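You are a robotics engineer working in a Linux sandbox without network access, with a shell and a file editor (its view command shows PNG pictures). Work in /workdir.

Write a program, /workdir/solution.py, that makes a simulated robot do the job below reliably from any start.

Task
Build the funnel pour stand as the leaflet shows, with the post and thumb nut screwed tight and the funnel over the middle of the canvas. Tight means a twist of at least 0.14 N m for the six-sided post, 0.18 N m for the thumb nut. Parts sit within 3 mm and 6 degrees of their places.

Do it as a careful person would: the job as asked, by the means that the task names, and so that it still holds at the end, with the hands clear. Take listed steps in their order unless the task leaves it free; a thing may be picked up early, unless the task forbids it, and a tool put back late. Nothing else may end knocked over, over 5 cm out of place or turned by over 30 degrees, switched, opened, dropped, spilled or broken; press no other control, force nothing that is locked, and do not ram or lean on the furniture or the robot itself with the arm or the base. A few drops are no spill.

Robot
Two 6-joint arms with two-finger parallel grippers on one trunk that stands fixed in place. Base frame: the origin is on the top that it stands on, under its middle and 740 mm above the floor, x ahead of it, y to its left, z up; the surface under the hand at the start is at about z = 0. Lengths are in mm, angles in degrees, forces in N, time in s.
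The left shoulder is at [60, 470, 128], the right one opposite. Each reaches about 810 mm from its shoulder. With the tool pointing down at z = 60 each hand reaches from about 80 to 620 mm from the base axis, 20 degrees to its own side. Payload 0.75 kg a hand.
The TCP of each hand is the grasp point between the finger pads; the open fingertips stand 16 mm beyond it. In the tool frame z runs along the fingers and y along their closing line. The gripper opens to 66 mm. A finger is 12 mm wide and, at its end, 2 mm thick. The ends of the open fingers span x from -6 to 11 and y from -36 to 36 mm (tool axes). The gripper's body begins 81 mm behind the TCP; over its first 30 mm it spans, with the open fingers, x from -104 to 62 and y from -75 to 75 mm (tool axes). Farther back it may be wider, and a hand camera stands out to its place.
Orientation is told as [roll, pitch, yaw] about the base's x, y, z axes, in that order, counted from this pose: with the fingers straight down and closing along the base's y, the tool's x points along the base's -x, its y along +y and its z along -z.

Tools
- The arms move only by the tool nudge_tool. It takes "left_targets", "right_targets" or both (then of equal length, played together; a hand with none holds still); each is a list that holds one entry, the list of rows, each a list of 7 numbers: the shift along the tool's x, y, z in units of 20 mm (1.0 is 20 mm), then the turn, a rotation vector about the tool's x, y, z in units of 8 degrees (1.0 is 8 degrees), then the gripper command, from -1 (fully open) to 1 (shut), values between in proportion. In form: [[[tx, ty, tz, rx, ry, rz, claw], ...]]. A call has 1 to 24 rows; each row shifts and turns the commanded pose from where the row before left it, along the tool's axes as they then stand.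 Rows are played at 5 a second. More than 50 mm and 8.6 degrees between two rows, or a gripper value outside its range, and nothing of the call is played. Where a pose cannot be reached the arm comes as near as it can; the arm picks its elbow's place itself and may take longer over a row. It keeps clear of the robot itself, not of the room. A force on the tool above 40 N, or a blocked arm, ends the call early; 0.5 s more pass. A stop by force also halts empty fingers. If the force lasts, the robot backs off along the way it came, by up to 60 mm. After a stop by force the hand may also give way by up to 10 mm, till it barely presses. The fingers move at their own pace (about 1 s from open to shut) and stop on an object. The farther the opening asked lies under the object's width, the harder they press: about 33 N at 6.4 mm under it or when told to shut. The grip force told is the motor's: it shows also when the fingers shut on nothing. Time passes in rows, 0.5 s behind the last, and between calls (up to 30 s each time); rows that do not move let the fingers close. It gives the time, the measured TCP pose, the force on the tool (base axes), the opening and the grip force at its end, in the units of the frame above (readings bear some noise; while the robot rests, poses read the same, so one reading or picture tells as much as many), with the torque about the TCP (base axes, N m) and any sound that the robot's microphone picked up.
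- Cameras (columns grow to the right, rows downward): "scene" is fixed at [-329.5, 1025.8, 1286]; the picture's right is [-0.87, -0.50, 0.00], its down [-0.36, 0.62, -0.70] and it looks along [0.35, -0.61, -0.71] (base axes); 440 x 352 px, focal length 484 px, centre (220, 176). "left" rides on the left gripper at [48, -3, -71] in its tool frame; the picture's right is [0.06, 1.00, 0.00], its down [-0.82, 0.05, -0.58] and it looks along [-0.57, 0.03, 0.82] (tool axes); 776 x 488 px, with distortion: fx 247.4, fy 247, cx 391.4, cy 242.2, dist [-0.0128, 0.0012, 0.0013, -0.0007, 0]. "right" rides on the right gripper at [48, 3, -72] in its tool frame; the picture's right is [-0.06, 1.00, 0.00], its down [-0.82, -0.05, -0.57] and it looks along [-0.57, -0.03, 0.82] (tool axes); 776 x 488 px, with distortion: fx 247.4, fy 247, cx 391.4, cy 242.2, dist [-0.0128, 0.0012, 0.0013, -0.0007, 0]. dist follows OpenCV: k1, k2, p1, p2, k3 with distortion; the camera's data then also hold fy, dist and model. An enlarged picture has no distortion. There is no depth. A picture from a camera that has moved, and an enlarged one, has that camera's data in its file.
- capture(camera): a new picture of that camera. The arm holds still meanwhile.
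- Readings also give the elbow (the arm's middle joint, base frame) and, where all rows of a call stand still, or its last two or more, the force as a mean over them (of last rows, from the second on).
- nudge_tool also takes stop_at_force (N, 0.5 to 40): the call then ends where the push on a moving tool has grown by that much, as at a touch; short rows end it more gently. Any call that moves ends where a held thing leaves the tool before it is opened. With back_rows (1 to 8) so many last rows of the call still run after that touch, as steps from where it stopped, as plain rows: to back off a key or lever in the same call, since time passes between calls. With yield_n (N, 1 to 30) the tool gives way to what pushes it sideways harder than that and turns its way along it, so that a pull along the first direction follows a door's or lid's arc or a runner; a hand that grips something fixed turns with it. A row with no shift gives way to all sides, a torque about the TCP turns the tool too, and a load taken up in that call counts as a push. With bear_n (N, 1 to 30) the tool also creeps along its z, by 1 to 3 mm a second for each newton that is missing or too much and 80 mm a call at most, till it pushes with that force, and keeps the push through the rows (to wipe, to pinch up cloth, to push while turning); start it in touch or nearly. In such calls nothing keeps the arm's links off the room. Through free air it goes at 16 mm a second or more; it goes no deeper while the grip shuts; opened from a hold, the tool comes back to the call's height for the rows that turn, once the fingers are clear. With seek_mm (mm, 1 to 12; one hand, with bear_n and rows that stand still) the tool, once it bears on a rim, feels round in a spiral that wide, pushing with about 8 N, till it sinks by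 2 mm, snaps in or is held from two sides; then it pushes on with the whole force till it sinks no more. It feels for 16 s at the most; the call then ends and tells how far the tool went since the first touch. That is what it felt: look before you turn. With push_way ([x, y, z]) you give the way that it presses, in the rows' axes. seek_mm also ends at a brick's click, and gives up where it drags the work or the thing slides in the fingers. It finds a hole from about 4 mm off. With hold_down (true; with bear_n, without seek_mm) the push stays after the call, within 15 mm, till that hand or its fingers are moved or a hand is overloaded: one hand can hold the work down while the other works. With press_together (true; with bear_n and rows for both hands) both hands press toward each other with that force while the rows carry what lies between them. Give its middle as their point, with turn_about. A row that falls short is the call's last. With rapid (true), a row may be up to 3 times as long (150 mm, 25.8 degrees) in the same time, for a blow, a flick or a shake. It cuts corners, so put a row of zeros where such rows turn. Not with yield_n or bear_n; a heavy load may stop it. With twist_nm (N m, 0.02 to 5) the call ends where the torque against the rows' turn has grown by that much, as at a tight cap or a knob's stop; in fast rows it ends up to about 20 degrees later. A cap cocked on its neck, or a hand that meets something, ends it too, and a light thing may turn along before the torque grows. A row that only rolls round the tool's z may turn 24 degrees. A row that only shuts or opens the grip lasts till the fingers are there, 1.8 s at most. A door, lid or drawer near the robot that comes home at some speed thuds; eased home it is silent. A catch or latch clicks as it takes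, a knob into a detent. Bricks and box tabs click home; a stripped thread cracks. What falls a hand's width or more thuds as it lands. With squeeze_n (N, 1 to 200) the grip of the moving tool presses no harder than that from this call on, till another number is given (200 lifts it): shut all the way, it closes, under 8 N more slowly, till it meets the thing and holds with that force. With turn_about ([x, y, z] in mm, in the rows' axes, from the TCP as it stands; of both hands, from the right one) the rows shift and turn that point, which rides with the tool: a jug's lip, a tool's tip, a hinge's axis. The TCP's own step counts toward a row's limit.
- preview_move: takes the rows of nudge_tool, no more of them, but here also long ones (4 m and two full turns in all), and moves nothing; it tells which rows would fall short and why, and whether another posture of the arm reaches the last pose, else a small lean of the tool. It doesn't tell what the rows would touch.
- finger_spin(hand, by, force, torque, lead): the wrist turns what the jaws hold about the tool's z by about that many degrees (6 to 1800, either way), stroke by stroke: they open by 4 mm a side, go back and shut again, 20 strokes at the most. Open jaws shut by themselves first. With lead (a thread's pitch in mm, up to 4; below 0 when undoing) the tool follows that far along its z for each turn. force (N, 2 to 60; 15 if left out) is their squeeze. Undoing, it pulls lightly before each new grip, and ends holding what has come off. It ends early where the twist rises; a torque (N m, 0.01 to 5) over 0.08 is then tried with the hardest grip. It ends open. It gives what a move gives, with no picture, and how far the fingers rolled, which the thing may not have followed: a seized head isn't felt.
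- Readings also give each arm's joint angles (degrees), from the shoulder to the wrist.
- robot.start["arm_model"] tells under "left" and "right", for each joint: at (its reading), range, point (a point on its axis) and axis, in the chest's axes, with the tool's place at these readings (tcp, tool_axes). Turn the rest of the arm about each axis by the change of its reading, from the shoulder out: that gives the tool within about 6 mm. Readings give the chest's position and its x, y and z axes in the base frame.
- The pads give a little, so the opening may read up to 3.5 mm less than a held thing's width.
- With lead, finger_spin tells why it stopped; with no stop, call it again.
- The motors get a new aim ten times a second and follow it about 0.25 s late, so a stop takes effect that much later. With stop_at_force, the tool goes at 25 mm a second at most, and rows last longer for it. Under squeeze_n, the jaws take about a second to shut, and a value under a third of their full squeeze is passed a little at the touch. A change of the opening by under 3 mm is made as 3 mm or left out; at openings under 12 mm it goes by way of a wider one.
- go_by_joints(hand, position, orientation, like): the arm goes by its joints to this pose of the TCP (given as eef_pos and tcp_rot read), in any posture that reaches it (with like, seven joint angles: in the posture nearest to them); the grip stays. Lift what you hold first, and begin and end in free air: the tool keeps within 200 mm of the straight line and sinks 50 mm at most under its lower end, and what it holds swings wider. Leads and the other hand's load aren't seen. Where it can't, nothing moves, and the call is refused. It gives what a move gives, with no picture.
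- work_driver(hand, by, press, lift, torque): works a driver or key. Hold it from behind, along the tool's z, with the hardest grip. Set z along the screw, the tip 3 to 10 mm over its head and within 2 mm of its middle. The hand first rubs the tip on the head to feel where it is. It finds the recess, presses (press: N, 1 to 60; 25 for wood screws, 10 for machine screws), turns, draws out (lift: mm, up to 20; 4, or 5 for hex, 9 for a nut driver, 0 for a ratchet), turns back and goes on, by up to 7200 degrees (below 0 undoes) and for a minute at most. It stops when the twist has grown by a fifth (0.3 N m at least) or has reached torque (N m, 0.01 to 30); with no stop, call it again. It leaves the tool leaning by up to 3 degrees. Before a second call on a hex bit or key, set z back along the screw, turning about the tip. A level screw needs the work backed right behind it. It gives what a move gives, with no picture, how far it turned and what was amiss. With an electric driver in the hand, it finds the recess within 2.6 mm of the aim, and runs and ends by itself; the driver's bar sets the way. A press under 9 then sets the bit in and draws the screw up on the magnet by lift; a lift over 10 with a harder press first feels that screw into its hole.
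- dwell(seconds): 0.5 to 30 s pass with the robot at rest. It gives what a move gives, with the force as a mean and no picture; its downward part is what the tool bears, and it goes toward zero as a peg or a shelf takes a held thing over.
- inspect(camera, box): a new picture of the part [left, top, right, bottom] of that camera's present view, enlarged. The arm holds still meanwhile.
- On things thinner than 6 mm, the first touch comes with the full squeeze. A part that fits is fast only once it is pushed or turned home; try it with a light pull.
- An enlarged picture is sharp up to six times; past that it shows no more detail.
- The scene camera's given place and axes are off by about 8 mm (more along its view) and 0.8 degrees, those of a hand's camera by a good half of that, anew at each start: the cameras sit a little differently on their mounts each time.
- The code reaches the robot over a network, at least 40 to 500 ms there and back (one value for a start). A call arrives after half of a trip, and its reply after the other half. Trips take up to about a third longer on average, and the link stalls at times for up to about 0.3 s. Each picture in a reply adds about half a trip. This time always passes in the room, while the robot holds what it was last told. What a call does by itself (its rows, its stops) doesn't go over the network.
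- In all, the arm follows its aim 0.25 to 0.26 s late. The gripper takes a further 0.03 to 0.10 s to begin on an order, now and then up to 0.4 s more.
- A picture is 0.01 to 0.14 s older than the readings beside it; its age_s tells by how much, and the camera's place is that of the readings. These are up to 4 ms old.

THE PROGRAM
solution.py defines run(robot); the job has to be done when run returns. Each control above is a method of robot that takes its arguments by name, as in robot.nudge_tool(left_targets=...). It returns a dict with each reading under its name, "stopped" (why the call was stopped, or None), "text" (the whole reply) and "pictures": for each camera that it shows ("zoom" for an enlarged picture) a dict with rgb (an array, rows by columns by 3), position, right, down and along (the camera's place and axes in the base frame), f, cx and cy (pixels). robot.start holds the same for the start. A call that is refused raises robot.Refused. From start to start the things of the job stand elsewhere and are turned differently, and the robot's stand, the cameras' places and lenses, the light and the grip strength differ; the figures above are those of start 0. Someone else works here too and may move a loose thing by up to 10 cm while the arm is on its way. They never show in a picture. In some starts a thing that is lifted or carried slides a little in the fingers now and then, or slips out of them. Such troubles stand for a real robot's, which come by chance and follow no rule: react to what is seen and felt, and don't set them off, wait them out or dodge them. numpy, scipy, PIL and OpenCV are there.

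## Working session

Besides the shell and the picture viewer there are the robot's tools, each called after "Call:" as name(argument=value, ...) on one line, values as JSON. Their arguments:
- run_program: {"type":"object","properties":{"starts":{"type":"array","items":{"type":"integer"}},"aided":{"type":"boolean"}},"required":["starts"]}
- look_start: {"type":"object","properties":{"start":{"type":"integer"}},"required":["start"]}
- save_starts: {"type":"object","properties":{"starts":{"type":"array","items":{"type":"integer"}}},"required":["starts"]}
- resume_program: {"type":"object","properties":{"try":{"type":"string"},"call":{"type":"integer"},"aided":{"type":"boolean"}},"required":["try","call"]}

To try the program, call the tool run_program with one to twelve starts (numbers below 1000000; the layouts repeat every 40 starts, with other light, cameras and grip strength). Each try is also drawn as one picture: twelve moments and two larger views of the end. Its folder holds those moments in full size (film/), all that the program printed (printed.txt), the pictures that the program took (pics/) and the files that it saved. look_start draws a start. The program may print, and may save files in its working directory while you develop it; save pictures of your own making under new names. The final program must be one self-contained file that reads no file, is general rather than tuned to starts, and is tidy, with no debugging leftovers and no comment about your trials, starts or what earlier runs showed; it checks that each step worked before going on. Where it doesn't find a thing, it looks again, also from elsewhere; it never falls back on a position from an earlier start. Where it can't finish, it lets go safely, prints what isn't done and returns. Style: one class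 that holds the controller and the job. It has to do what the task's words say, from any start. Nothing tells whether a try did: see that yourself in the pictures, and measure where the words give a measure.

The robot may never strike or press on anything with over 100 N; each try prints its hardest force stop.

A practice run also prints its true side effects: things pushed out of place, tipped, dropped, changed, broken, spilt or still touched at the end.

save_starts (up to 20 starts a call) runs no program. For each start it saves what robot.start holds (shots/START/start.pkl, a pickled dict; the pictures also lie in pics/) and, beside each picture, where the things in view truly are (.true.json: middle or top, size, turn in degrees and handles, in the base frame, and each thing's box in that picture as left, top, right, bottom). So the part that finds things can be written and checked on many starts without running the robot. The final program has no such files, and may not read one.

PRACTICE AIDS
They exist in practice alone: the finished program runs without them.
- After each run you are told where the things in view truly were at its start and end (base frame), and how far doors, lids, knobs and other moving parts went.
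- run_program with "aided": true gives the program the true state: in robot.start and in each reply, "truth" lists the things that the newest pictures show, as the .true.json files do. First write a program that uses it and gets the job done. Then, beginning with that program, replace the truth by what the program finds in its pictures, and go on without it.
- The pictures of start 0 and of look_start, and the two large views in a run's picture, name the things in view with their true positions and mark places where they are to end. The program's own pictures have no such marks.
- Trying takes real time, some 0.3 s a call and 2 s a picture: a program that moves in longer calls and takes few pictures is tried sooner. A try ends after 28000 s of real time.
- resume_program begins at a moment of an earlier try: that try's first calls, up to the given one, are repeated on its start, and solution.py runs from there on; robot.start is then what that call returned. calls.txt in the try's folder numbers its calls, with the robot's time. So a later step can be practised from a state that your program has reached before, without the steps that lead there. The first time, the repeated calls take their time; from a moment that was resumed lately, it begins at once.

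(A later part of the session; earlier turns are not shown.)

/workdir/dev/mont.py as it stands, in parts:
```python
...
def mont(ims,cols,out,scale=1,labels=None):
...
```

```bash
cd /workdir; cat dev/vis.py; cat dev/t2.py
```

```text
import numpy as np, cv2
from scipy.spatial.transform import Rotation as Rot

def unit(v):
    v=np.asarray(v,float); return v/np.maximum(np.linalg.norm(v,axis=-1,keepdims=True),1e-12)
def turn(rv): return Rot.from_rotvec(np.asarray(rv,float),degrees=True).as_matrix()
def frame(R=np.eye(3),p=(0,0,0)):
    T=np.eye(4); T[:3,:3]=R; T[:3,3]=p; return T
def inv(T): return frame(T[:3,:3].T,-T[:3,:3].T@T[:3,3])
def apply(T,X): return np.asarray(X,float)@T[:3,:3].T+T[:3,3]
def rotvec(R): return Rot.from_matrix(R[:3,:3]).as_rotvec(degrees=True)
def step(v): return frame(turn(v[3:6]),v[:3])

class Mesh:
    def __init__(s,verts,tris):
        s.v=np.asarray(verts,float); t=np.asarray(tris)
        a,b,c=(s.v[t[:,k]] for k in range(3))
        n=np.cross(b-a,c-a); ok=np.linalg.norm(n,axis=1)>1e-9
        s.t=t[ok]; s.n=unit(n[ok]); s.a,s.e1,s.e2=a[ok],(b-a)[ok],(c-a)[ok]
        own={}
        for f,tri in enumerate(s.t):
            for k in range(3):
                own.setdefault(tuple(sorted((tri[k],tri[k-2]))),[]).append(f)
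        e=[(k,f) for k,f in own.items() if len(f)==2 and s.n[f[0]]@s.n[f[1]]<0.99999]
        s.ends=s.v[np.array([k for k,f in e])]; s.faces=np.array([f for k,f in e])
        s.sharp=np.einsum('ij,ij->i',s.n[s.faces[:,0]],s.n[s.faces[:,1]])<np.cos(np.radians(35))
    def __add__(s,o): return Mesh(np.vstack([s.v,o.v]),np.vstack([s.t,o.t+len(s.v)]))
    def at(s,T): return Mesh(apply(T,s.v),s.t)
    def hides(s,eye,P,slack=0.3):
        front=np.einsum('ij,ij->i',s.n,eye-s.a)>0
        o=eye-s.a[front]; e1,e2=s.e1[front],s.e2[front]
        d=P-eye; L=np.linalg.norm(d,axis=1)
        N=np.cross(e2,e1); det=d@N.T
        with np.errstate(all='ignore'):
            u=d@np.cross(e2,o).T/det; v=d@np.cross(o,e1).T/det; t=-np.einsum('ij,ij->i',o,N)/det
            return ((u>-1e-6)&(v>-1e-6)&(u+v<1+1e-6)&(t>0)&((1-t)*L[:,None]>slack)).any(1)
    def contour(s,eye,spacing):
        front=np.einsum('ij,ij->i',s.n,eye-s.a)>0
        f=front[s.faces]; rim=f[:,0]!=f[:,1]
        use=np.flatnonzero(rim|(f[:,0]&s.sharp))
        A,B=s.ends[use,0],s.ends[use,1]; L=np.linalg.norm(B-A,axis=1); c=np.concatenate([[0],np.cumsum(L)])
        at=np.arange(spacing/2,c[-1],spacing); k=np.searchsorted(c,at)-1
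        T=unit(B-A)[k]; P=A[k]+T*(at-c[k])[:,None]
        out=unit(np.cross(T,P-eye)); out*=np.where(np.einsum('ij,ij->i',out,s.n[s.faces[use[k]]].sum(1))<0,-1,1)[:,None]
        seen=~s.hides(eye,P+0.05*out*rim[use[k],None])
        return P[seen],out[seen],rim[use[k]][seen]

def lathe(profile,n=40,phase=0):
    ang=np.radians(phase)+np.arange(n)*2*np.pi/n
    v=[];idx=[]
    for r,z in profile:
        if r==0: idx.append(np.full(n,len(v))); v.append((0,0,z))
        else: idx.append(len(v)+np.arange(n)); v+= [(r*np.cos(a),r*np.sin(a),z) for a in ang]
    if profile[0][0]: idx.append(idx[0])
    t=[]
    for a,b in zip(idx,idx[1:]):
        t+=list(zip(a,np.roll(a,-1),np.roll(b,-1)))+list(zip(a,np.roll(b,-1),b))
    return Mesh(v,t)
def block(x,y,z):
    m=lathe([(0,0),(2**.5,0),(2**.5,1),(0,1)],4,45)
    v=m.v.copy(); v[:,:2]=(v[:,:2]+1)/2
    lo=np.array([x[0],y[0],z[0]]); hi=np.array([x[1],y[1],z[1]])
    return Mesh(lo+v*(hi-lo),m.t)

class View:
    def __init__(s,pic):
        s.rgb=pic['rgb']; s.h,s.w=s.rgb.shape[:2]
        s.f=np.array([pic['f'],pic.get('fy',pic['f'])]); s.c=np.array([pic['cx'],pic['cy']])
        s.dist=np.array(pic.get('dist',np.zeros(5)),float)
        R=np.array([pic['right'],pic['down'],pic['along']]).T
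        s.told=frame(Rot.from_matrix(R).as_matrix(),pic['position']); s.T=s.told.copy()
        s.img=cv2.GaussianBlur(s.rgb.astype(np.float32),(0,0),0.7)
    def pix(s,Xc):
        z=np.maximum(Xc[...,2],1e-3); x=np.clip(Xc[...,0]/z,-3,3); y=np.clip(Xc[...,1]/z,-3,3)
        k1,k2,p1,p2,k3=s.dist; r2=x*x+y*y; g=1+r2*(k1+r2*(k2+r2*k3))
        return np.stack([x*g+2*p1*x*y+p2*(r2+2*x*x),y*g+p1*(r2+2*y*y)+2*p2*x*y],-1)*s.f+s.c
    def project(s,X): return s.pix(apply(inv(s.T),X))
    def rays(s,uv):
        uv=np.asarray(uv,float); d=np.concatenate([(uv-s.c)/s.f,np.ones(uv.shape[:-1]+(1,))],-1)
        for _ in range(6): d[...,:2]+=(uv-s.pix(d))/s.f
        return d@s.T[:3,:3].T
    def on_plane(s,uv,z):
        d=s.rays(uv); return s.T[:3,3]+d*((z-s.T[2,3])/np.minimum(d[...,2],-1e-3))[...,None]
    def sample(s,img,uv):
        uv=uv.astype(np.float32)
        return cv2.remap(img,uv[...,0],uv[...,1],cv2.INTER_LINEAR,borderMode=cv2.BORDER_REPLICATE)
    def inside(s,uv,m=0): return (uv>m).all(-1)&(uv<np.array([s.w,s.h])-1-m).all(-1)
from vis import *; from mont import *
import sys
board=block((-125,125),(-110,110),(0,6))
objs=[(board,frame(p=(315,-255,0))),(board,frame(p=(315,275,0))),(block((-110,110),(-110,110),(11.9,12)),frame(p=(305,10,0)))]
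def fingers(v):
    g=v.img.max(2); dark=(g<85).astype(np.uint8)
    dark[:170]=0
    dark=cv2.morphologyEx(dark,cv2.MORPH_OPEN,np.ones((3,3)))
    return cv2.dilate(dark,np.ones((11,11))).astype(np.float32)
def pts(v,objs,sp=3,rim_only=False):
    Ps=[];Os=[];Rs=[]
    for m,T in objs:
        P,o,r=m.contour(apply(inv(T),v.T[:3,3]),sp)
        Ps.append(apply(T,P));Os.append(o@T[:3,:3].T);Rs.append(r)
    P=np.vstack(Ps);o=np.vstack(Os);r=np.concatenate(Rs)
    u=v.project(P); 
    tang=np.cross(o,unit(P-v.T[:3,3]))
    t=unit(v.project(P+0.1*tang)-u); n=t[:,::-1]*[1,-1]; n*=np.sign(np.einsum('ij,ij->i',n,v.project(P+0.1*o)-u))[:,None]
    ok=v.inside(u,3)&(apply(inv(v.T),P)[:,2]>20)&(v.sample(v.fm,u[None])[0]<0.1)
    if rim_only: ok&=r
    return P[ok],u[ok],n[ok]
def solve(v,P,n,target,w,sig,prior):
    for it in range(4):
        u=v.project(P); r=np.einsum('ij,ij->i',u-target,n)
        T0=v.T.copy(); J=[]
        for k in range(6):
            d=np.zeros(6); d[k]=1e-3; v.T=T0@step(d); J.append(np.einsum('ij,ij->i',v.project(P)-u,n)/1e-3)
        J=np.array(J).T; W=w/(1+(r/sig)**2)**2/sig**2
        H=J.T@(J*W[:,None]); d=-np.linalg.solve(H+np.diag(prior),J.T@(W*r)); v.T=T0@step(d)
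    return r,H
def locate(v,objs=objs):
    v.fm=fingers(v)
    ch=(v.img[...,0]-v.img[...,2])/(v.img.sum(2)+20)
    chs=cv2.GaussianBlur(ch,(0,0),1.5); gx=cv2.Sobel(chs,cv2.CV_32F,1,0)/8; gy=cv2.Sobel(chs,cv2.CV_32F,0,1)/8
    P,u,n=pts(v,objs,5,True)
    best=[];T0=v.T.copy()
    g=np.arange(-7,7.1,0.7)
    Pc=apply(inv(T0),P)
    for rz in np.arange(-6,6.1,1.5):
        rv=np.array([(a,b,rz) for a in g for b in g]); Rs=turn(rv)
        uu=v.pix(np.einsum('kji,nj->kni',Rs,Pc))
        s=np.clip(v.sample(gx,uu)*n[:,0]+v.sample(gy,uu)*n[:,1],-0.005,0.012).sum(1)
        best.append((s.max(),rv[s.argmax()]))
    v.T=T0@frame(turn(max(best,key=lambda b:b[0])[1]))
    for R in (10,7,5,3):
        P,u,n=pts(v,objs,3,True); off=np.arange(-R,R+.1,.5)
        uu=u[:,None]+off[None,:,None]*n[:,None]
        s=v.sample(gx,uu)*n[:,:1]+v.sample(gy,uu)*n[:,1:]
        k=s.argmax(1); w=np.clip(s.max(1)/0.012,0,1)**2
        solve(v,P,n,u+off[k,None]*n,w,R/2.5,np.ones(6)*0.3)
    for R in (2.5,1.5,1.5):
        P,u,n=pts(v,objs[:2],2); off=np.arange(-R-.5,R+.6,.25); t=n[:,::-1]*[1,-1]
        uu=u[:,None]+off[None,:,None]*n[:,None]
        pr=sum(v.sample(v.img,uu+a*t[:,None]) for a in(-1,0,1))/3
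        s=np.linalg.norm(pr[:,4:]-pr[:,:-4],axis=2); o2=off[2:-2]
        k=np.clip(s.argmax(1),2,len(o2)-3); i=np.arange(len(k))
        a,b,c=s[i,k-2],s[i,k],s[i,k+2]; sub=np.clip(0.5*(a-c)/np.minimum(a-2*b+c,-1e-6),-1,1)*.5
        w=np.clip(b/20,0,1)**2*(b>=a)*(b>=c)
        r,H=solve(v,P,n,u+(o2[k]+sub)[:,None]*n,w,0.4,np.ones(6)*0.3)
    good=(w>.5)
    return np.median(abs(r[good])),good.sum(),np.sqrt(np.diag(np.linalg.inv(H+1e-6*np.eye(6))))
if __name__=='__main__':
  for run in ('007_start39','007_start2'):
    D=pickle.load(open(f'../runs/{run}/log.pkl','rb')); L=D['log']; out=[]; ims=[]
    for i,l in enumerate(L):
        v=View(l['pic']); q=locate(v)
        E=inv(v.told)@v.T
        if run=='007_start39' and (i<20 or 38<=i<50): print(i,l['cam'],'%.2f %d'%q[:2],q[2].round(2),(v.T[:3,3]-v.told[:3,3]).round(1),rotvec(v.T@inv(v.told)).round(2))
        out.append((v.T,q))
        if i in (0,13,14,38,51,52):
            im=v.rgb.copy()
            for u in pts(v,objs,5)[1]: cv2.circle(im,tuple(np.round(u).astype(int).tolist()),1,(0,255,0),-1)
            ims.append(im)
    pickle.dump(out,open(run+'.poses','wb'))
  mont(ims,3,'../pics/a.png',0.7)
```

View /workdir/start0/pics/000_scene.png

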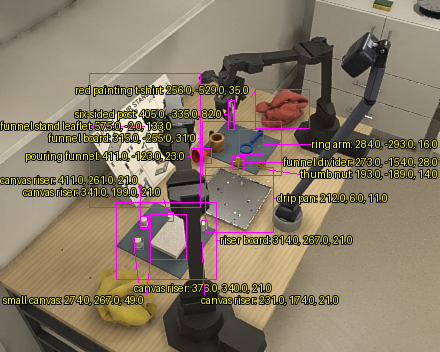

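```bash
cd /workdir; ls pics runs/005_start39/pics | head -80; cat dev/truth.py dev/mont.py; python3 -c "
import json
d=json.load(open('shots/39/pics/000_scene.true.json'))
print(json.dumps(d)[:5000])
"
```

```text
pics:
a.png
b.png
scenes.png

runs/005_start39/pics:
000_left.json
000_left.png
000_right.json
000_right.png
000_scene.json
000_scene.png
005_right.json
005_right.png
008_right.json
008_right.png
012_right.json
012_right.png
013_zoom.json
013_zoom.png
016_right.json
016_right.png
017_zoom.json
017_zoom.png
023_right.json
023_right.png
024_zoom.json
024_zoom.png
027_right.json
027_right.png
028_zoom.json
028_zoom.png
032_right.json
032_right.png
033_zoom.json
033_zoom.png
036_right.json
036_right.png
038_zoom.json
038_zoom.png
041_right.json
041_right.png
042_zoom.json
042_zoom.png
046_right.json
046_right.png
047_zoom.json
047_zoom.png
050_right.json
050_right.png
051_zoom.json
051_zoom.png
055_right.json
055_right.png
056_zoom.json
056_zoom.png
060_right.json
060_right.png
061_zoom.json
061_zoom.png
066_left.json
066_left.png
067_zoom.json
067_zoom.png
070_left.json
070_left.png
077_left.json
077_left.png
078_zoom.json
078_zoom.png
import json
def truth(s):
    d={}
    for c in ['scene','left','right']:
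        t=json.load(open(f'/workdir/shots/{s}/pics/000_{c}.true.json'))
        for x in t['things']:
            d[(x['name'],tuple(x.get('centre',[])))]=x
    o={}
    for k in sorted(d): o.setdefault(k[0],[]).append(d[k])
    return o
import cv2,numpy as np,pickle,sys
def mont(ims,cols,out,scale=1,labels=None):
    h=max(i.shape[0] for i in ims); w=max(i.shape[1] for i in ims)
    rows=(len(ims)+cols-1)//cols
    M=np.zeros((rows*h,cols*w,3),np.uint8)
    for k,i in enumerate(ims):
        i=np.ascontiguousarray(i).copy()
        if labels: cv2.putText(i,str(labels[k]),(3,16),0,0.55,(255,0,255),1,cv2.LINE_AA)
        M[k//cols*h:k//cols*h+i.shape[0],k%cols*w:k%cols*w+i.shape[1]]=i
    if scale!=1: M=cv2.resize(M,None,fx=scale,fy=scale,interpolation=cv2.INTER_AREA)
    cv2.imwrite(out,M[...,::-1])
{"time_s": 0.0, "things": [{"name": "drip pan", "centre": [305.0, 10.0, 11.0], "size": [220.0, 220.0, 22.0], "yaw": -90.0, "tilt": 0, "foot_top_z": [0.0, 22.0], "box": [154, 149, 260, 224]}, {"name": "canvas riser", "centre": [352.0, 229.0, 21.0], "size": [28.0, 28.0, 30.0], "yaw": -71.0, "tilt": 0, "foot_top_z": [6.0, 36.0], "box": [151, 236, 162, 251]}, {"name": "canvas riser", "centre": [393.0, 322.0, 21.0], "size": [28.0, 28.0, 30.0], "yaw": 126.0, "tilt": 0, "foot_top_z": [6.0, 36.0], "box": [117, 262, 130, 277]}, {"name": "canvas riser", "centre": [358.0, 174.0, 21.0], "size": [28.0, 28.0, 30.0], "yaw": 178.0, "tilt": 0, "foot_top_z": [6.0, 36.0], "box": [159, 218, 170, 233]}, {"name": "small canvas", "centre": [275.0, 275.0, 49.0], "size": [150.0, 100.0, 16.0], "yaw": -90.0, "tilt": 0, "foot_top_z": [41.0, 57.0], "box": [140, 231, 199, 301]}, {"name": "spacer sleeve", "centre": [416.0, -262.0, 31.0], "size": [20.0, 20.0, 50.0], "yaw": 179.0, "tilt": 0, "foot_top_z": [6.0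, 56.0], "box": [208, 97, 214, 108]}, {"name": "ring arm", "centre": [285.0, -300.0, 16.0], "size": [56.0, 145.0, 20.0], "yaw": -90.0, "tilt": 0, "foot_top_z": [6.0, 26.0], "box": [233, 102, 278, 125]}, {"name": "pouring funnel", "centre": [439.0, -111.0, 20.0], "size": [56.0, 56.0, 74.0], "yaw": 169.0, "tilt": 66, "foot_top_z": [-28.0, 69.0]}, {"name": "funnel divider", "centre": [288.0, -225.0, 28.0], "size": [47.0, 47.0, 43.0], "yaw": -119.0, "tilt": 0, "foot_top_z": [6.0, 49.0], "box": [239, 119, 252, 135]}, {"name": "six-sided post", "centre": [405.0, -335.0, 82.0], "size": [24.0, 24.0, 151.0], "yaw": 90.0, "tilt": 0, "foot_top_z": [6.0, 157.0], "box": [220, 61, 227, 99]}, {"name": "thumb nut", "centre": [183.0, -232.0, 11.0], "size": [30.0, 30.0, 15.0], "yaw": -86.0, "tilt": 29, "foot_top_z": [-3.0, 25.0], "box": [274, 132, 285, 143]}, {"name": "funnel board", "centre": [315.0, -255.0, 31.0], "size": [220.0, 250.0, 62.0], "yaw": -90.0, "tilt": 0, "foot_top_z": [0.0, 62.0], "box": [198, 88, 290, 160]}, {"name": "funnel stand leaflet", "centre": [585.0, 10.0, 133.0], "size": [420.0, 193.0, 265.0], "yaw": -90.0, "tilt": 0, "foot_top_z": [0.0, 265.0], "box": [32, 37, 172, 227]}, {"name": "riser board", "centre": [315.0, 275.0, 21.0], "size": [220.0, 250.0, 41.0], "yaw": -90.0, "tilt": 0, "foot_top_z": [0.0, 41.0], "box": [94, 216, 225, 327]}, {"name": "red painting t-shirt", "centre": [256.0, -529.0, 35.0], "corners": [[170.0, -580.0, 59.0], [254.0, -626.0, 31.0], [379.0, -511.0, 5.0], [286.0, -414.0, 3.0]], "top_z": 103.0, "own_corners": [[196.0, -553.0, 1.0], [247.0, -506.0, 1.0], [362.0, -540.0, 1.0], [280.0, -568.0, 1.0]], "lies_open": 0.17, "neck": [272.0, -550.0, 77.0], "box": [250, 39, 319, 93]}]}
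```

```bash
cd /workdir/dev; python3 -c "
import pickle,numpy as np
np.set_printoptions(precision=2,suppress=True,linewidth=200)
L=pickle.load(open('../runs/009_start5/log.pkl','rb'))
for tag,t,aim,q,g,e in L[:40]:
    print('%-6s %.1f'%(tag,t),'aim-g',aim-g,'q-g',q-g,e)
"; cat t4.py | head -120
```

```text
go     7.2 aim-g [0. 0. 0. 0. 0. 0.] q-g [ 0.24  0.54 -0.57  0.02  0.31  0.03] [ 0.3  2.3 -0. ]
t0.0   9.0 aim-g [-0.24 -0.54  0.57  0.   -0.31 -0.  ] q-g [ 0.05 -0.06  0.21  0.   -0.15  0.15] [-0.6 -0.3 -0.7]
t0.1   10.6 aim-g [-0.29  0.44 -0.28  0.    0.2  -0.15] q-g [-0.01  0.1   0.21  0.02 -0.02  0.08] [-0.7 -0.8 -1.5]
t0.2   12.1 aim-g [-0.29 -0.44 -0.49  0.    0.2  -0.15] q-g [-0.03  0.05 -0.01  0.01  0.1   0.06] [-0.1 -0.3 -0.2]
t0.3   13.7 aim-g [ 0.08 -0.49 -0.49  0.   -0.2  -0.15] q-g [ 0.05  0.01 -0.1  -0.04 -0.34  0.27] [1.  1.4 0.4]
dwell  15.8 aim-g [ 0.08 -0.49 -0.49  0.   -0.2  -0.15] q-g [ 0.05 -0.04 -0.15 -0.05 -0.38  0.17] [1.3 1.7 0.9]
t1.0   17.6 aim-g [-0.08  0.44 -0.34  0.    0.2  -0.32] q-g [ 0.22 -0.14  0.23 -0.01 -0.23 -0.18] [-1.1  0.4 -0.4]
t1.1   19.2 aim-g [-0.3   0.58 -0.57  0.    0.43  0.12] q-g [-0.02  0.18 -0.13 -0.06  0.16 -0.09] [ 0.3 -0.1 -0.3]
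t1.2   20.8 aim-g [-0.3  -0.44  0.28  0.   -0.2   0.12] q-g [-0.15  0.01 -0.01 -0.09 -0.21  0.29] [ 1.3 -0.1  0. ]
t1.3   22.4 aim-g [ 0.08 -0.44  0.28  0.16  0.2  -0.17] q-g [-0.06 -0.12  0.1  -0.01 -0.13  0.14] [ 0.2 -0.3  0.1]
dwell  24.4 aim-g [ 0.08 -0.44  0.28  0.16  0.2  -0.17] q-g [-0.06 -0.16  0.17 -0.01 -0.15  0.15] [ 0.  -0.5  0. ]
t2.0   26.2 aim-g [-0.08 -0.44  0.28  0.16  0.35 -0.31] q-g [-0.16 -0.3   0.21  0.38  0.14 -0.5 ] [-1.4 -0.9  0.5]
t2.1   27.8 aim-g [ 0.08  0.44 -0.28 -0.22 -0.2   0.19] q-g [-0.18  0.03  0.15 -0.14  0.11 -0.33] [ 0.2 -1.8 -0.9]
t2.2   29.4 aim-g [ 0.26  0.44 -0.43  0.16 -0.31  0.51] q-g [ 0.26  0.02  0.15 -0.08 -0.23  0.69] [-0.8  0.7 -0.8]
t2.3   31.0 aim-g [-0.08  0.44 -0.58  0.24  0.2  -0.18] q-g [ 0.1   0.1  -0.08  0.22 -0.1  -0.19] [-0.4  1.4 -0.1]
dwell  33.1 aim-g [-0.08  0.44 -0.58  0.24  0.2  -0.18] q-g [ 0.04  0.09 -0.15  0.3  -0.09 -0.28] [-0.1  1.6  0.3]
t3.0   34.9 aim-g [-0.12  0.44  0.28 -0.16 -0.2   0.12] q-g [-0.18  0.06 -0.25 -0.08  0.12 -0.15] [ 1.5 -0.1  0.9]
t3.1   36.5 aim-g [ 0.08 -0.44  0.53  0.16 -0.32  0.27] q-g [ 0.11 -0.15  0.35  0.22 -0.42  0.02] [-1.2  0.5 -0.9]
t3.2   38.1 aim-g [-0.08  0.44 -0.28 -0.16  0.2   0.27] q-g [-0.14 -0.17  0.41  0.24 -0.18 -0.14] [-1.1 -1.2 -1.1]
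t3.3   39.7 aim-g [ 0.08  0.61 -0.69 -0.4   0.38  0.27] q-g [-0.16  0.01  0.09 -0.24 -0.16  0.13] [ 1.2 -1.  -0.5]
dwell  41.8 aim-g [ 0.08  0.61 -0.69 -0.4   0.38  0.27] q-g [-0.16 -0.02  0.07 -0.24 -0.24  0.14] [ 1.5 -0.7 -0.2]
t4.0   44.2 aim-g [ 0.24  0.64  0.28  0.16 -0.2   0.28] q-g [ 0.15  0.3  -0.11  0.16 -0.19  0.17] [-0.2  1.7 -1. ]
t4.1   45.8 aim-g [-0.08 -0.44  0.39 -0.16  0.2  -0.12] q-g [-0.    0.09  0.07 -0.31 -0.01  0.15] [ 0.4 -1.  -0.8]
t4.2   47.4 aim-g [-0.08 -0.53 -0.28  0.16  0.2  -0.27] q-g [-0.14 -0.04  0.15  0.09  0.09 -0.39] [-0.5 -1.2 -0.5]
t4.3   49.0 aim-g [ 0.08 -0.53 -0.43 -0.16 -0.2   0.12] q-g [-0.1  -0.18  0.05  0.05 -0.37 -0.12] [1.  0.6 0.7]
dwell  51.0 aim-g [ 0.08 -0.53 -0.43 -0.16 -0.2   0.12] q-g [-0.15 -0.19 -0.03  0.13 -0.36 -0.21] [1.3 0.9 1.1]
t5.0   52.9 aim-g [ 0.23  0.44 -0.42 -0.29  0.2   0.33] q-g [ 0.13 -0.19 -0.05 -0.36 -0.16  0.51] [1.  0.5 1.2]
t5.1   54.5 aim-g [-0.08  0.63  0.28  0.16  0.36 -0.18] q-g [0.14 0.13 0.14 0.03 0.15 0.02] [-1.6 -0.6 -1.3]
t5.2   56.0 aim-g [-0.22 -0.44 -0.28  0.16 -0.2  -0.18] q-g [ 0.1   0.06  0.04  0.07 -0.32  0.07] [ 0.   1.1 -0.5]
t5.3   57.6 aim-g [-0.32 -0.5  -0.28  0.16  0.2  -0.18] q-g [-0.08 -0.02  0.07  0.14 -0.34 -0.15] [ 0.5  0.6 -0.2]
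dwell  59.7 aim-g [-0.32 -0.5  -0.28  0.16  0.2  -0.18] q-g [-0.03 -0.07  0.05  0.06 -0.34 -0.06] [0.6 0.7 0.1]
t6.0   61.5 aim-g [ 0.08  0.44  0.28  0.16 -0.2  -0.18] q-g [-0.05 -0.03 -0.01  0.07 -0.18 -0.08] [0.5 0.5 0.2]
t6.1   63.1 aim-g [ 0.13  0.44  0.28  0.16  0.2  -0.18] q-g [-0.03  0.02  0.04  0.08 -0.14 -0.07] [ 0.1  0.2 -0.3]
t6.2   64.7 aim-g [ 0.16  0.44 -0.28 -0.16  0.34 -0.18] q-g [-0.05  0.16 -0.    0.1   0.05 -0.5 ] [-0.2 -0.2 -0.8]
t6.3   66.2 aim-g [ 0.22 -0.44 -0.28 -0.26  0.34  0.33] q-g [-0.07  0.16 -0.05  0.11  0.24 -0.12] [-0.4 -0.5 -0.6]
dwell  68.3 aim-g [ 0.22 -0.44 -0.28 -0.26  0.34  0.33] q-g [-0.1   0.14 -0.1   0.1   0.16 -0.15] [ 0.1 -0.2 -0.3]
go     72.7 aim-g [0. 0. 0. 0. 0. 0.] q-g [-0.09 -0.44  0.9  -0.28 -0.58  0.01] [ 1.1 -1.9 -0.8]
t0.0   74.5 aim-g [ 0.09  0.44 -0.9   0.28  0.58  0.  ] q-g [-0.09  0.42 -0.7  -0.06  0.69  0.11] [ 1.  -0.2 -0.1]
t0.1   76.1 aim-g [ 0.18 -0.44  0.28  0.28 -0.2   0.  ] q-g [ 0.14  0.38 -0.4  -0.12  0.3   0.14] [-0.6  0.8 -1.3]
t0.2   77.7 aim-g [-0.08 -0.82  0.68  0.39 -0.5   0.  ] q-g [-0.    0.42 -0.34  0.2   0.22 -0.1 ] [-0.4  0.8 -2. ]
from t2 import *; from kin import *
from scipy.optimize import least_squares
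from scipy.sparse import lil_matrix
from scipy.spatial import cKDTree
def blobs(v):
    lin=(v.rgb.astype(np.float32)/255)
    bg=cv2.medianBlur(v.rgb,25).astype(np.float32)/255
    d=cv2.GaussianBlur(lin,(0,0),0.6)-bg; m=np.linalg.norm(d,axis=2)
    n,lab,st,ce=cv2.connectedComponentsWithStats((m>0.09).astype(np.uint8))
    out=[]
    for k in range(1,n):
        x,y,w,h,a=st[k]
        if not(4<=a<=260 and a>0.55*w*h and max(w,h)<2.5*min(w,h)) or x<4 or y<4 or x+w>v.w-4 or y+h>v.h-4: continue
        sl=np.s_[y-2:y+h+2,x-2:x+w+2]; mk=cv2.dilate((lab[sl]==k).astype(np.uint8),np.ones((3,3)))>0
        dd=d[sl]; c=unit(dd[lab[sl]==k].mean(0)); s=dd@c; 
        if np.linalg.norm(dd[lab[sl]==k].mean(0))<0.85*m[sl][lab[sl]==k].mean(): continue
        pk=np.percentile(s[lab[sl]==k],80); wt=np.clip(s/pk-0.25,0,0.5)*mk
        yy,xx=np.mgrid[sl]; out.append((np.sum(wt*xx)/wt.sum(),np.sum(wt*yy)/wt.sum(),a))
    return np.array(out).reshape(-1,3)
run=sys.argv[1]
D=pickle.load(open(f'../runs/{run}/log.pkl','rb')); L=D['log']; poses=pickle.load(open(run+'.poses','rb'))
V=[]
for l,(T,q) in zip(L,poses):
    v=View(l['pic']); v.T=T; v.q=np.array(l['r'][l['cam']+'_joint angles'])[[0,1,3,4,5,6]]; v.h_=l['cam']; v.b=blobs(v); v.fm=fingers(v); v.qual=q; v.l=l; V.append(v)
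K={h:Kin(D['start']['arm_model'][h]) for h in('left','right')}
def model(v,x):
    k=K[v.h_]; tau=v.tau
    dq=x[:6]+x[6:12]*tau
    return k.fk(v.q+dq)@v.F0i@v.told@step(x[12:18])
for v in V: v.tau=K[v.h_].torques(v.q); v.F0i=inv(K[v.h_].fk(v.q))
X={}
pri=np.array([2]*6+[1]*6+[5]*3+[.5]*3)
def fitmodel(covs):
  for h in K:
    vs=[(v,c) for v,c in zip(V,covs) if v.h_==h and c is not None]
    def res(x):
        r=[]
        for v,c in vs:
            E=inv(model(v,x))@v.T; r.append(c@np.r_[E[:3,3],rotvec(E)])
        return np.r_[np.concatenate(r),x/pri]
    o=least_squares(res,np.zeros(18),loss='soft_l1'); X[h]=o.x; print(h,'offs',o.x[:6].round(2),'compl',o.x[6:12].round(2),'mount',o.x[12:].round(2),'cost',o.cost/len(vs))
fitmodel([np.diag(1/(v.qual[2]*3+np.array([1,1,1,.2,.2,.2]))) for v in V])
for v in V: v.T=model(v,X[v.h_])
def height(P):
    z=np.zeros(len(P))
    z[(abs(P[:,0]-305)<106)&(abs(P[:,1]-10)<106)]=2
    z[(abs(P[:,0]-315)<125)&((abs(P[:,1]+255)<110)|(abs(P[:,1]-275)<110))]=6
    return z
def relocate(v,Lm):
    if len(v.b)<4: return
    t=cKDTree(v.b[:,:2]); u=v.project(Lm); ok=v.inside(u,3)
    if ok.sum()<4: return
    g=np.arange(-6,6.1,.5); sh=np.array([(a,b) for a in g for b in g])
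    d,_=t.query(u[ok][None]+sh[:,None]); s=sh[np.exp(-(d/1.5)**2).sum(1).argmax()]
    M=model(v,X[v.h_])
    for gate in (3,2,1.2,0.8):
        d,j=t.query(v.project(Lm)+s); m=d<gate; s=0; T0=v.T.copy()
        if m.sum()<3: return
        def res(x):
            v.T=T0@step(x); E=inv(M)@v.T
            return np.r_[(v.project(Lm[m])-v.b[j[m],:2]).ravel()/.2,E[:3,3]/3,rotvec(E)/.5]
        res(least_squares(res,np.zeros(6),loss='cauchy',f_scale=gate).x)
for rnd,gate in enumerate((2,2,1.5,1.5)):
    if rnd:
        for v in V: relocate(v,Lm)
    allp=[]
    for i,v in enumerate(V):
        if not len(v.b): continue
        P=v.on_plane(v.b[:,:2],2); P=v.on_plane(v.b[:,:2],height(P))
        ok=(P[:,0]<470)&(P[:,0]>50)&(abs(P[:,1])<420)
        allp+=[(i,j,*P[j]) for j in np.flatnonzero(ok)]
    A=np.array(allp); t=cKDTree(A[:,2:4]); free=np.ones(len(A),bool); obs=[];Lm=[]
    nb=t.query_ball_point(A[:,2:4],gate)
    for k in np.argsort([-len(n) for n in nb]):
        m=[j for j in nb[k] if free[j]]
        if not free[k] or len(set(A[m,0]))<(14 if rnd==0 else 6): continue
        free[t.query_ball_point(A[k,2:4],gate*1.5)]=False
        obs+=[(int(A[j,0]),len(Lm),*V[int(A[j,0])].b[int(A[j,1]),:2]) for j in m]; Lm.append(A[m,2:].mean(0))
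    obs=np.array(obs); Lm=np.array(Lm); print(len(Lm),'landmarks',len(obs),'obs')
    ed=[]
    for v in V:
        P,u,n=pts(v,objs[:2],6,True); R=2.5; off=np.arange(-R-.5,R+.6,.25); t=n[:,::-1]*[1,-1]
        if not len(P): ed.append((P,n,u)); continue
        ch=(v.img[...,0]-v.img[...,2]); uu=u[:,None]+off[None,:,None]*n[:,None]
        pr=sum(v.sample(v.img.sum(2),uu+a*t[:,None]) for a in(-1,0,1))/3
        s=pr[:,4:]-pr[:,:-4]; o2=off[2:-2]; k=np.clip(s.argmax(1),2,len(o2)-3); i=np.arange(len(k))
        a,b,c=s[i,k-2],s[i,k],s[i,k+2]; sub=np.clip(0.5*(a-c)/np.minimum(a-2*b+c,-1e-6),-1,1)*.5
        g=(b>30)&(b>=a)&(b>=c)&(P[:,2]>5.9); ed.append((P[g],n[g],(u+(o2[k]+sub)[:,None]*n)[g]))
    T0=[v.T.copy() for v in V]; nv=len(V); own=[obs[obs[:,0]==i] for i in range(nv)]; Mo=[model(v,X[v.h_]) for v in V]
    def parts(i,xv,lm):
        v=V[i]; v.T=T0[i]@step(xv); o=own[i]; P,n,u=ed[i]; E=inv(Mo[i])@v.T
        return np.r_[((v.project(lm[o[:,1].astype(int)])-o[:,2:])/0.15).ravel(),np.einsum('ij,ij->i',v.project(P)-u,n)/0.3,E[:3,3]/3,rotvec(E)/0.5]
    def res(x):
        lm=x[nv*6:].reshape(-1,3); return np.concatenate([parts(i,x[6*i:6*i+6],lm) for i in range(nv)])
    x0=np.r_[np.zeros(nv*6),Lm.ravel()]; S=lil_matrix((len(res(x0)),len(x0)),dtype=int); r0=0
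    for i in range(nv):
        m=len(parts(i,np.zeros(6),Lm)); S[r0:r0+m,6*i:6*i+6]=1
        for j,o in enumerate(own[i]): S[r0+2*j:r0+2*j+2,nv*6+3*int(o[1]):nv*6+3*int(o[1])+3]=1
        r0+=m
    from scipy.optimize._numdiff import approx_derivative,group_columns
    import scipy.sparse as sp, scipy.sparse.linalg as sl
    x=x0; gr=group_columns(S)
    for it in range(8):
        r=res(x); J=approx_derivative(res,x,sparsity=(S,gr),method='2-point',abs_step=1e-4); w=1/(1+(r/1.5)**2)
        H=(J.T@sp.diags(w)@J); x=x-sl.spsolve((H+sp.eye(len(x))*1e-2).tocsc(),J.T@(w*r))
    r=res(x); Lm=x[nv*6:].reshape(-1,3); H=H.toarray()
    print('median px',np.median(np.concatenate([abs(parts(i,x[6*i:6*i+6],Lm)[:2*len(own[i])])*.15 for i in range(nv)])))
    covs=[np.linalg.cholesky(np.linalg.inv(np.linalg.inv(H[6*i:6*i+6,6*i:6*i+6])*2+np.diag([.15]*3+[.03]*3)**2)).T if len(own[i])>=5 else None for i in range(nv)]
    fitmodel(covs)
print([len(o) for o in own])
for i,v in enumerate(V):
    E=v.T@inv(model(v,X[v.h_])); tcp=np.array(v.l['r'][v.h_+'_eef_pos'])
    if 0: print(i,len(own[i]),(apply(E,tcp)-tcp).round(1),rotvec(E).round(2),v.q,v.tau[1:5].round(2))
pickle.dump(dict(T=[v.T for v in V],covs=covs,Lm=Lm,q=[v.q for v in V],h=[v.h_ for v in V],told=[v.told for v in V],r=[v.l['r'] for v in V],model=D['start']['arm_model']),open(run+'.ba','wb'))
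```

```bash
cd /workdir/dev; python3 -c "
from mont import *
import glob
fs=sorted(glob.glob('../runs/005_start39/pics/*zoom.png'))
ims=[cv2.imread(f)[...,::-1] for f in fs]
print([i.shape for i in ims])
mont(ims[:6],2,'../pics/a.png',1,[f[-12:] for f in fs[:6]])
mont(ims[6:],2,'../pics/b.png',1,[f[-12:] for f in fs[6:]])
"
```

```text
[(487, 776, 3), (487, 776, 3), (487, 776, 3), (487, 776, 3), (487, 776, 3), (487, 776, 3), (487, 776, 3), (487, 776, 3), (487, 776, 3), (487, 776, 3), (487, 776, 3), (487, 776, 3), (487, 776, 3)]
```

View /workdir/pics/a.png

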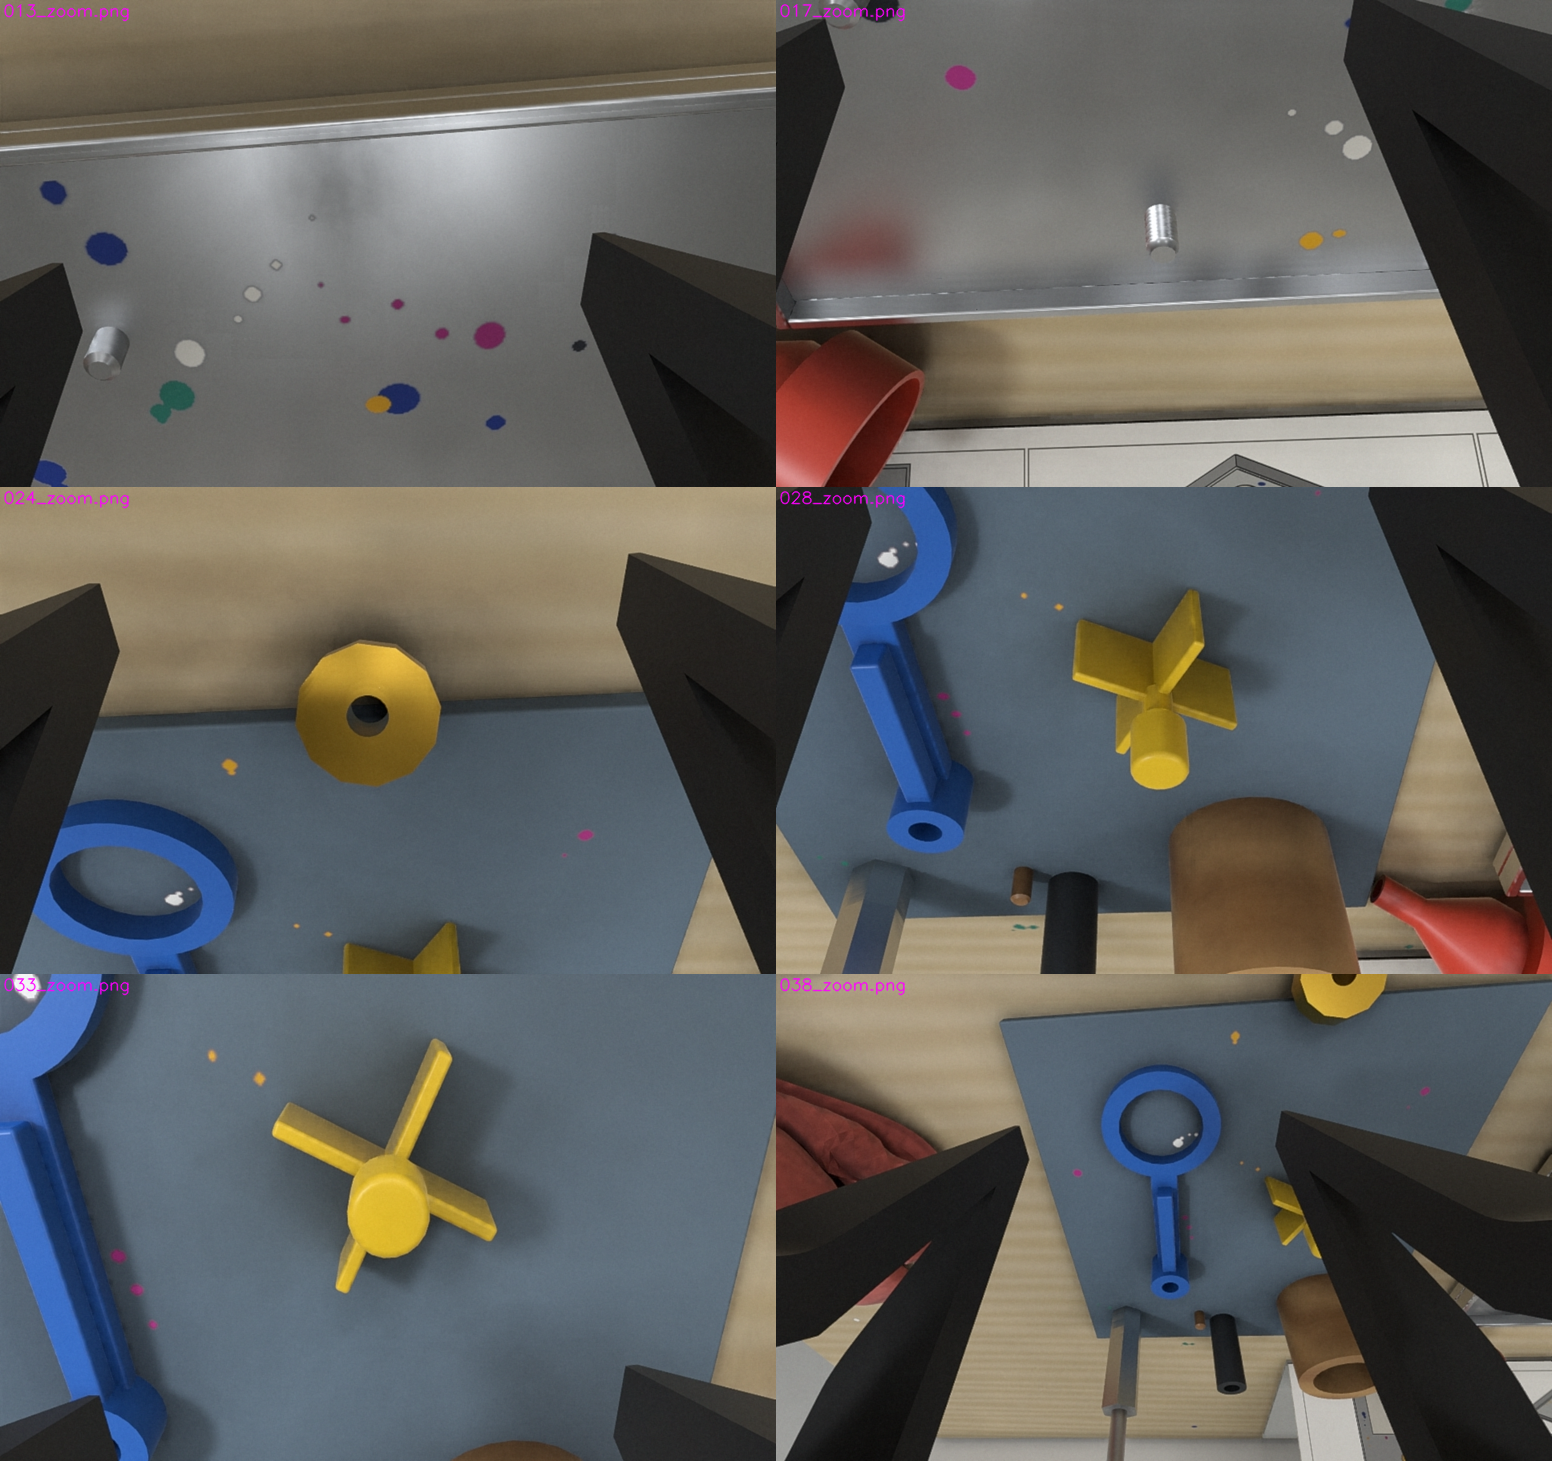

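View /workdir/pics/b.png

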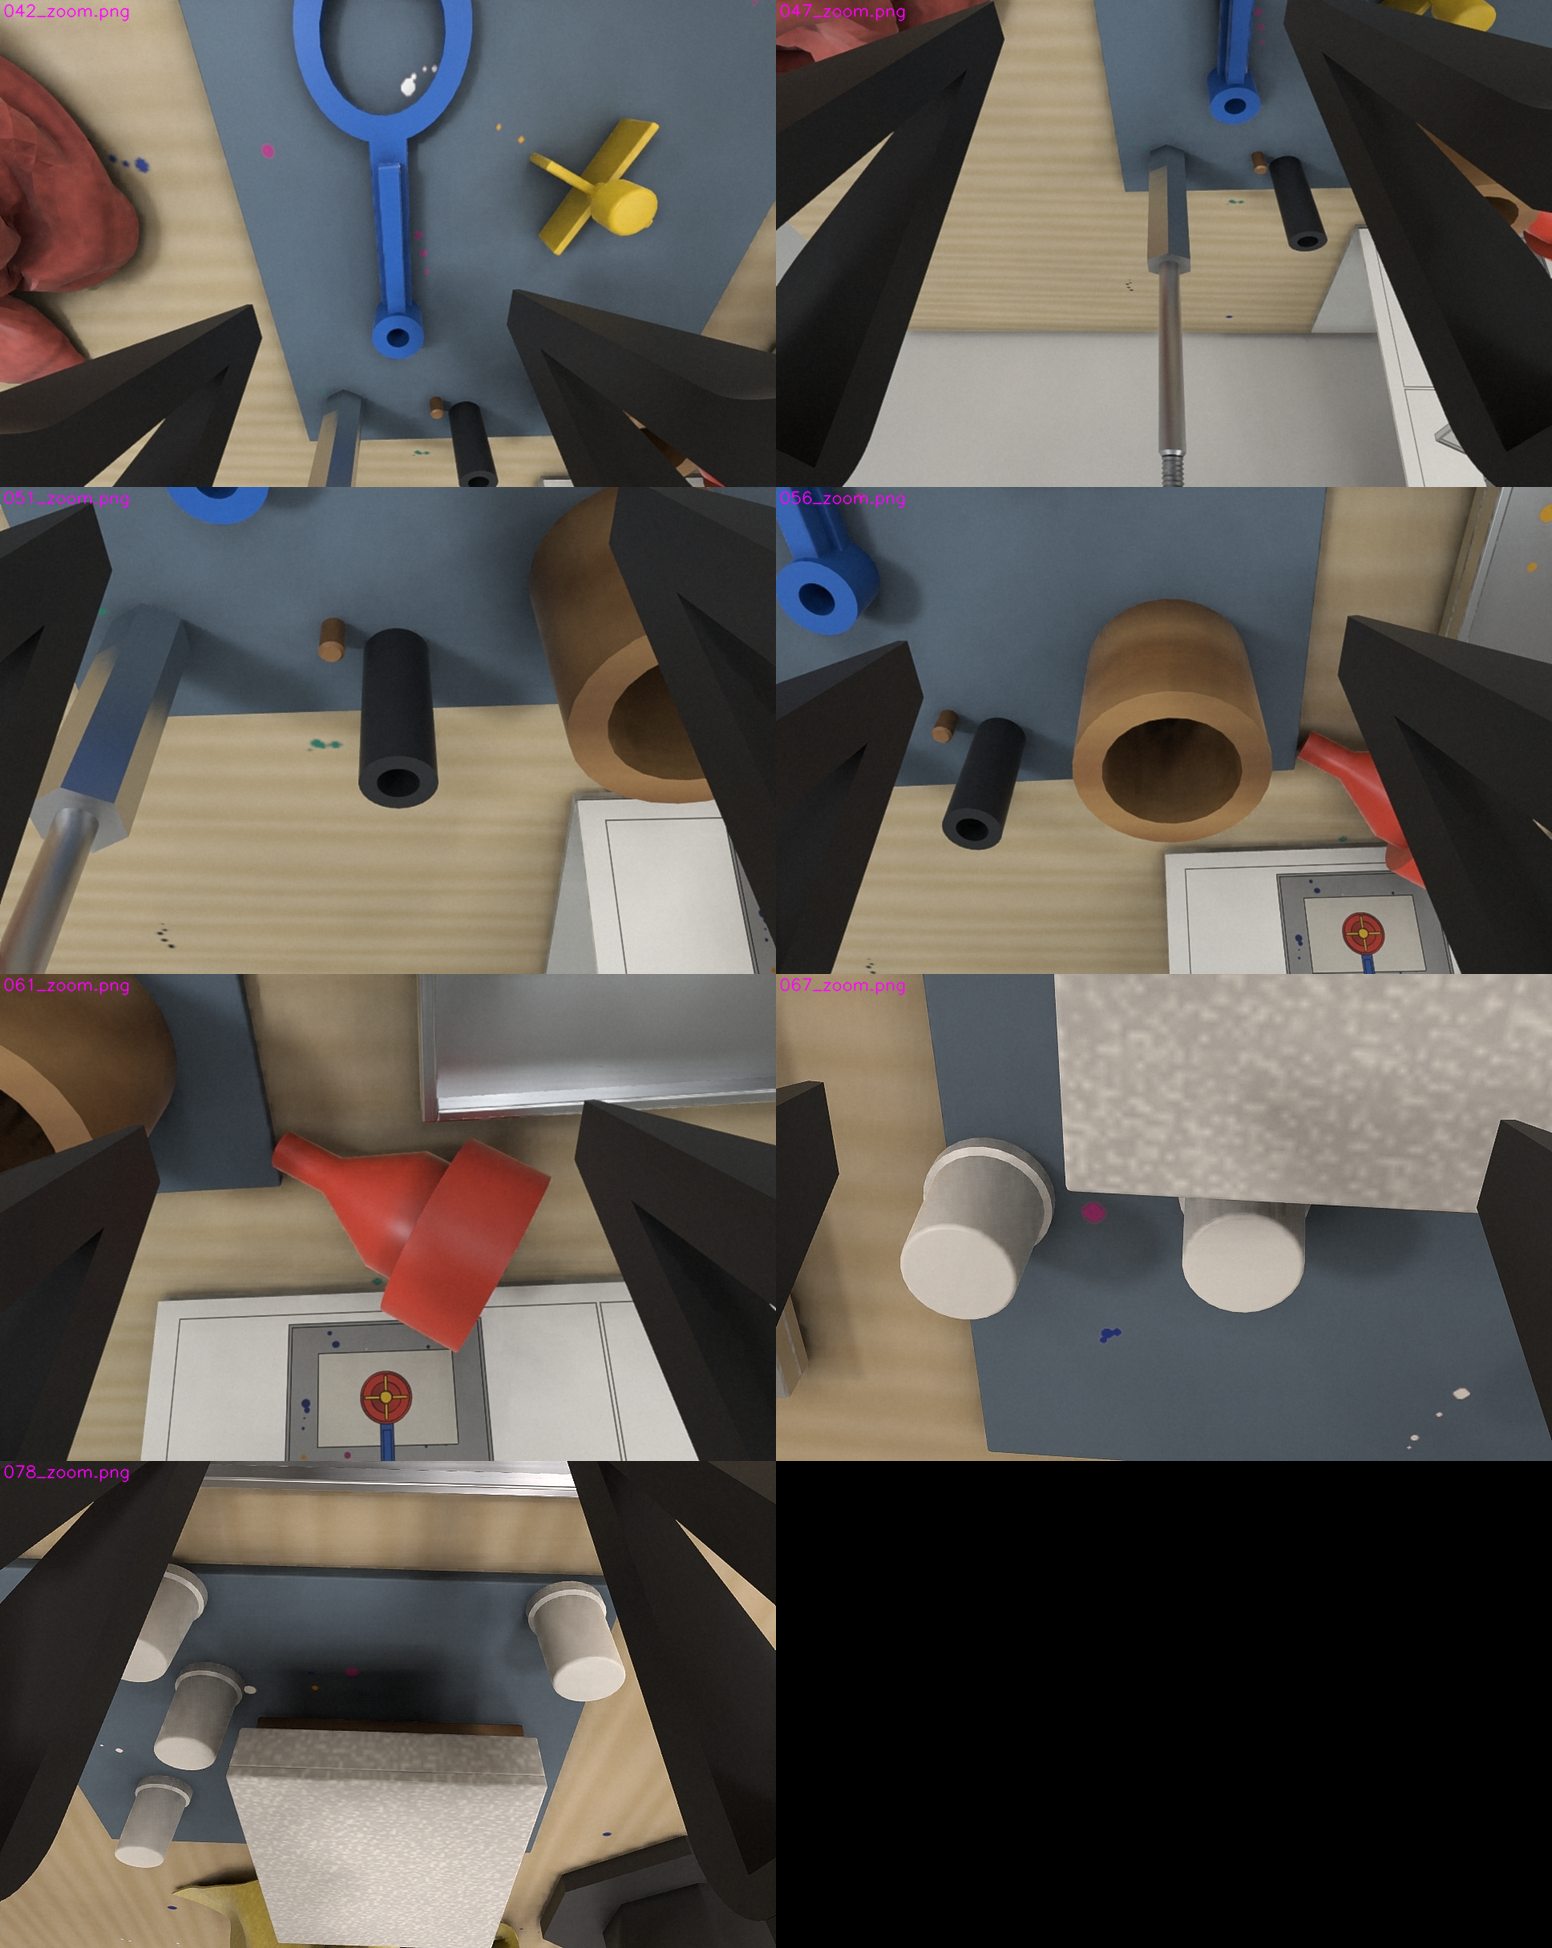

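```bash
cd /workdir; ls runs/003_start0/pics runs/004_start39/pics runs/006_start1/pics; cd dev; python3 -c "
from mont import *
import glob
fs=sorted(glob.glob('../runs/004_start39/pics/*zoom.png'))+sorted(glob.glob('../runs/003_start0/pics/*zoom.png'))
ims=[cv2.imread(f)[...,::-1][::-1,::-1] for f in fs]
print(fs)
mont(ims[:8],2,'../pics/a.png',1,[f[-12:] for f in fs[:8]])
"
```

```text
runs/003_start0/pics:
000_left.json
000_left.png
000_right.json
000_right.png
000_scene.json
000_scene.png
002_left.json
002_left.png
003_zoom.json
003_zoom.png
004_zoom.json
004_zoom.png
005_zoom.json
005_zoom.png
006_zoom.json
006_zoom.png
007_zoom.json
007_zoom.png

runs/004_start39/pics:
000_left.json
000_left.png
000_right.json
000_right.png
000_scene.json
000_scene.png

runs/006_start1/pics:
000_left.json
000_left.png
000_right.json
000_right.png
000_scene.json
000_scene.png
006_right.json
006_right.png
007_zoom.json
007_zoom.png
011_right.json
011_right.png
012_zoom.json
012_zoom.png
015_right.json
015_right.png
016_zoom.json
016_zoom.png
018_left.json
018_left.png
023_right.json
023_right.png
024_zoom.json
024_zoom.png
029_left.json
029_left.png
030_zoom.json
030_zoom.png
034_left.json
034_left.png
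035_zoom.json
035_zoom.png
040_left.json
040_left.png
041_zoom.json
041_zoom.png
047_left.json
047_left.png
048_zoom.json
048_zoom.png
['../runs/003_start0/pics/003_zoom.png', '../runs/003_start0/pics/004_zoom.png', '../runs/003_start0/pics/005_zoom.png', '../runs/003_start0/pics/006_zoom.png', '../runs/003_start0/pics/007_zoom.png']
```

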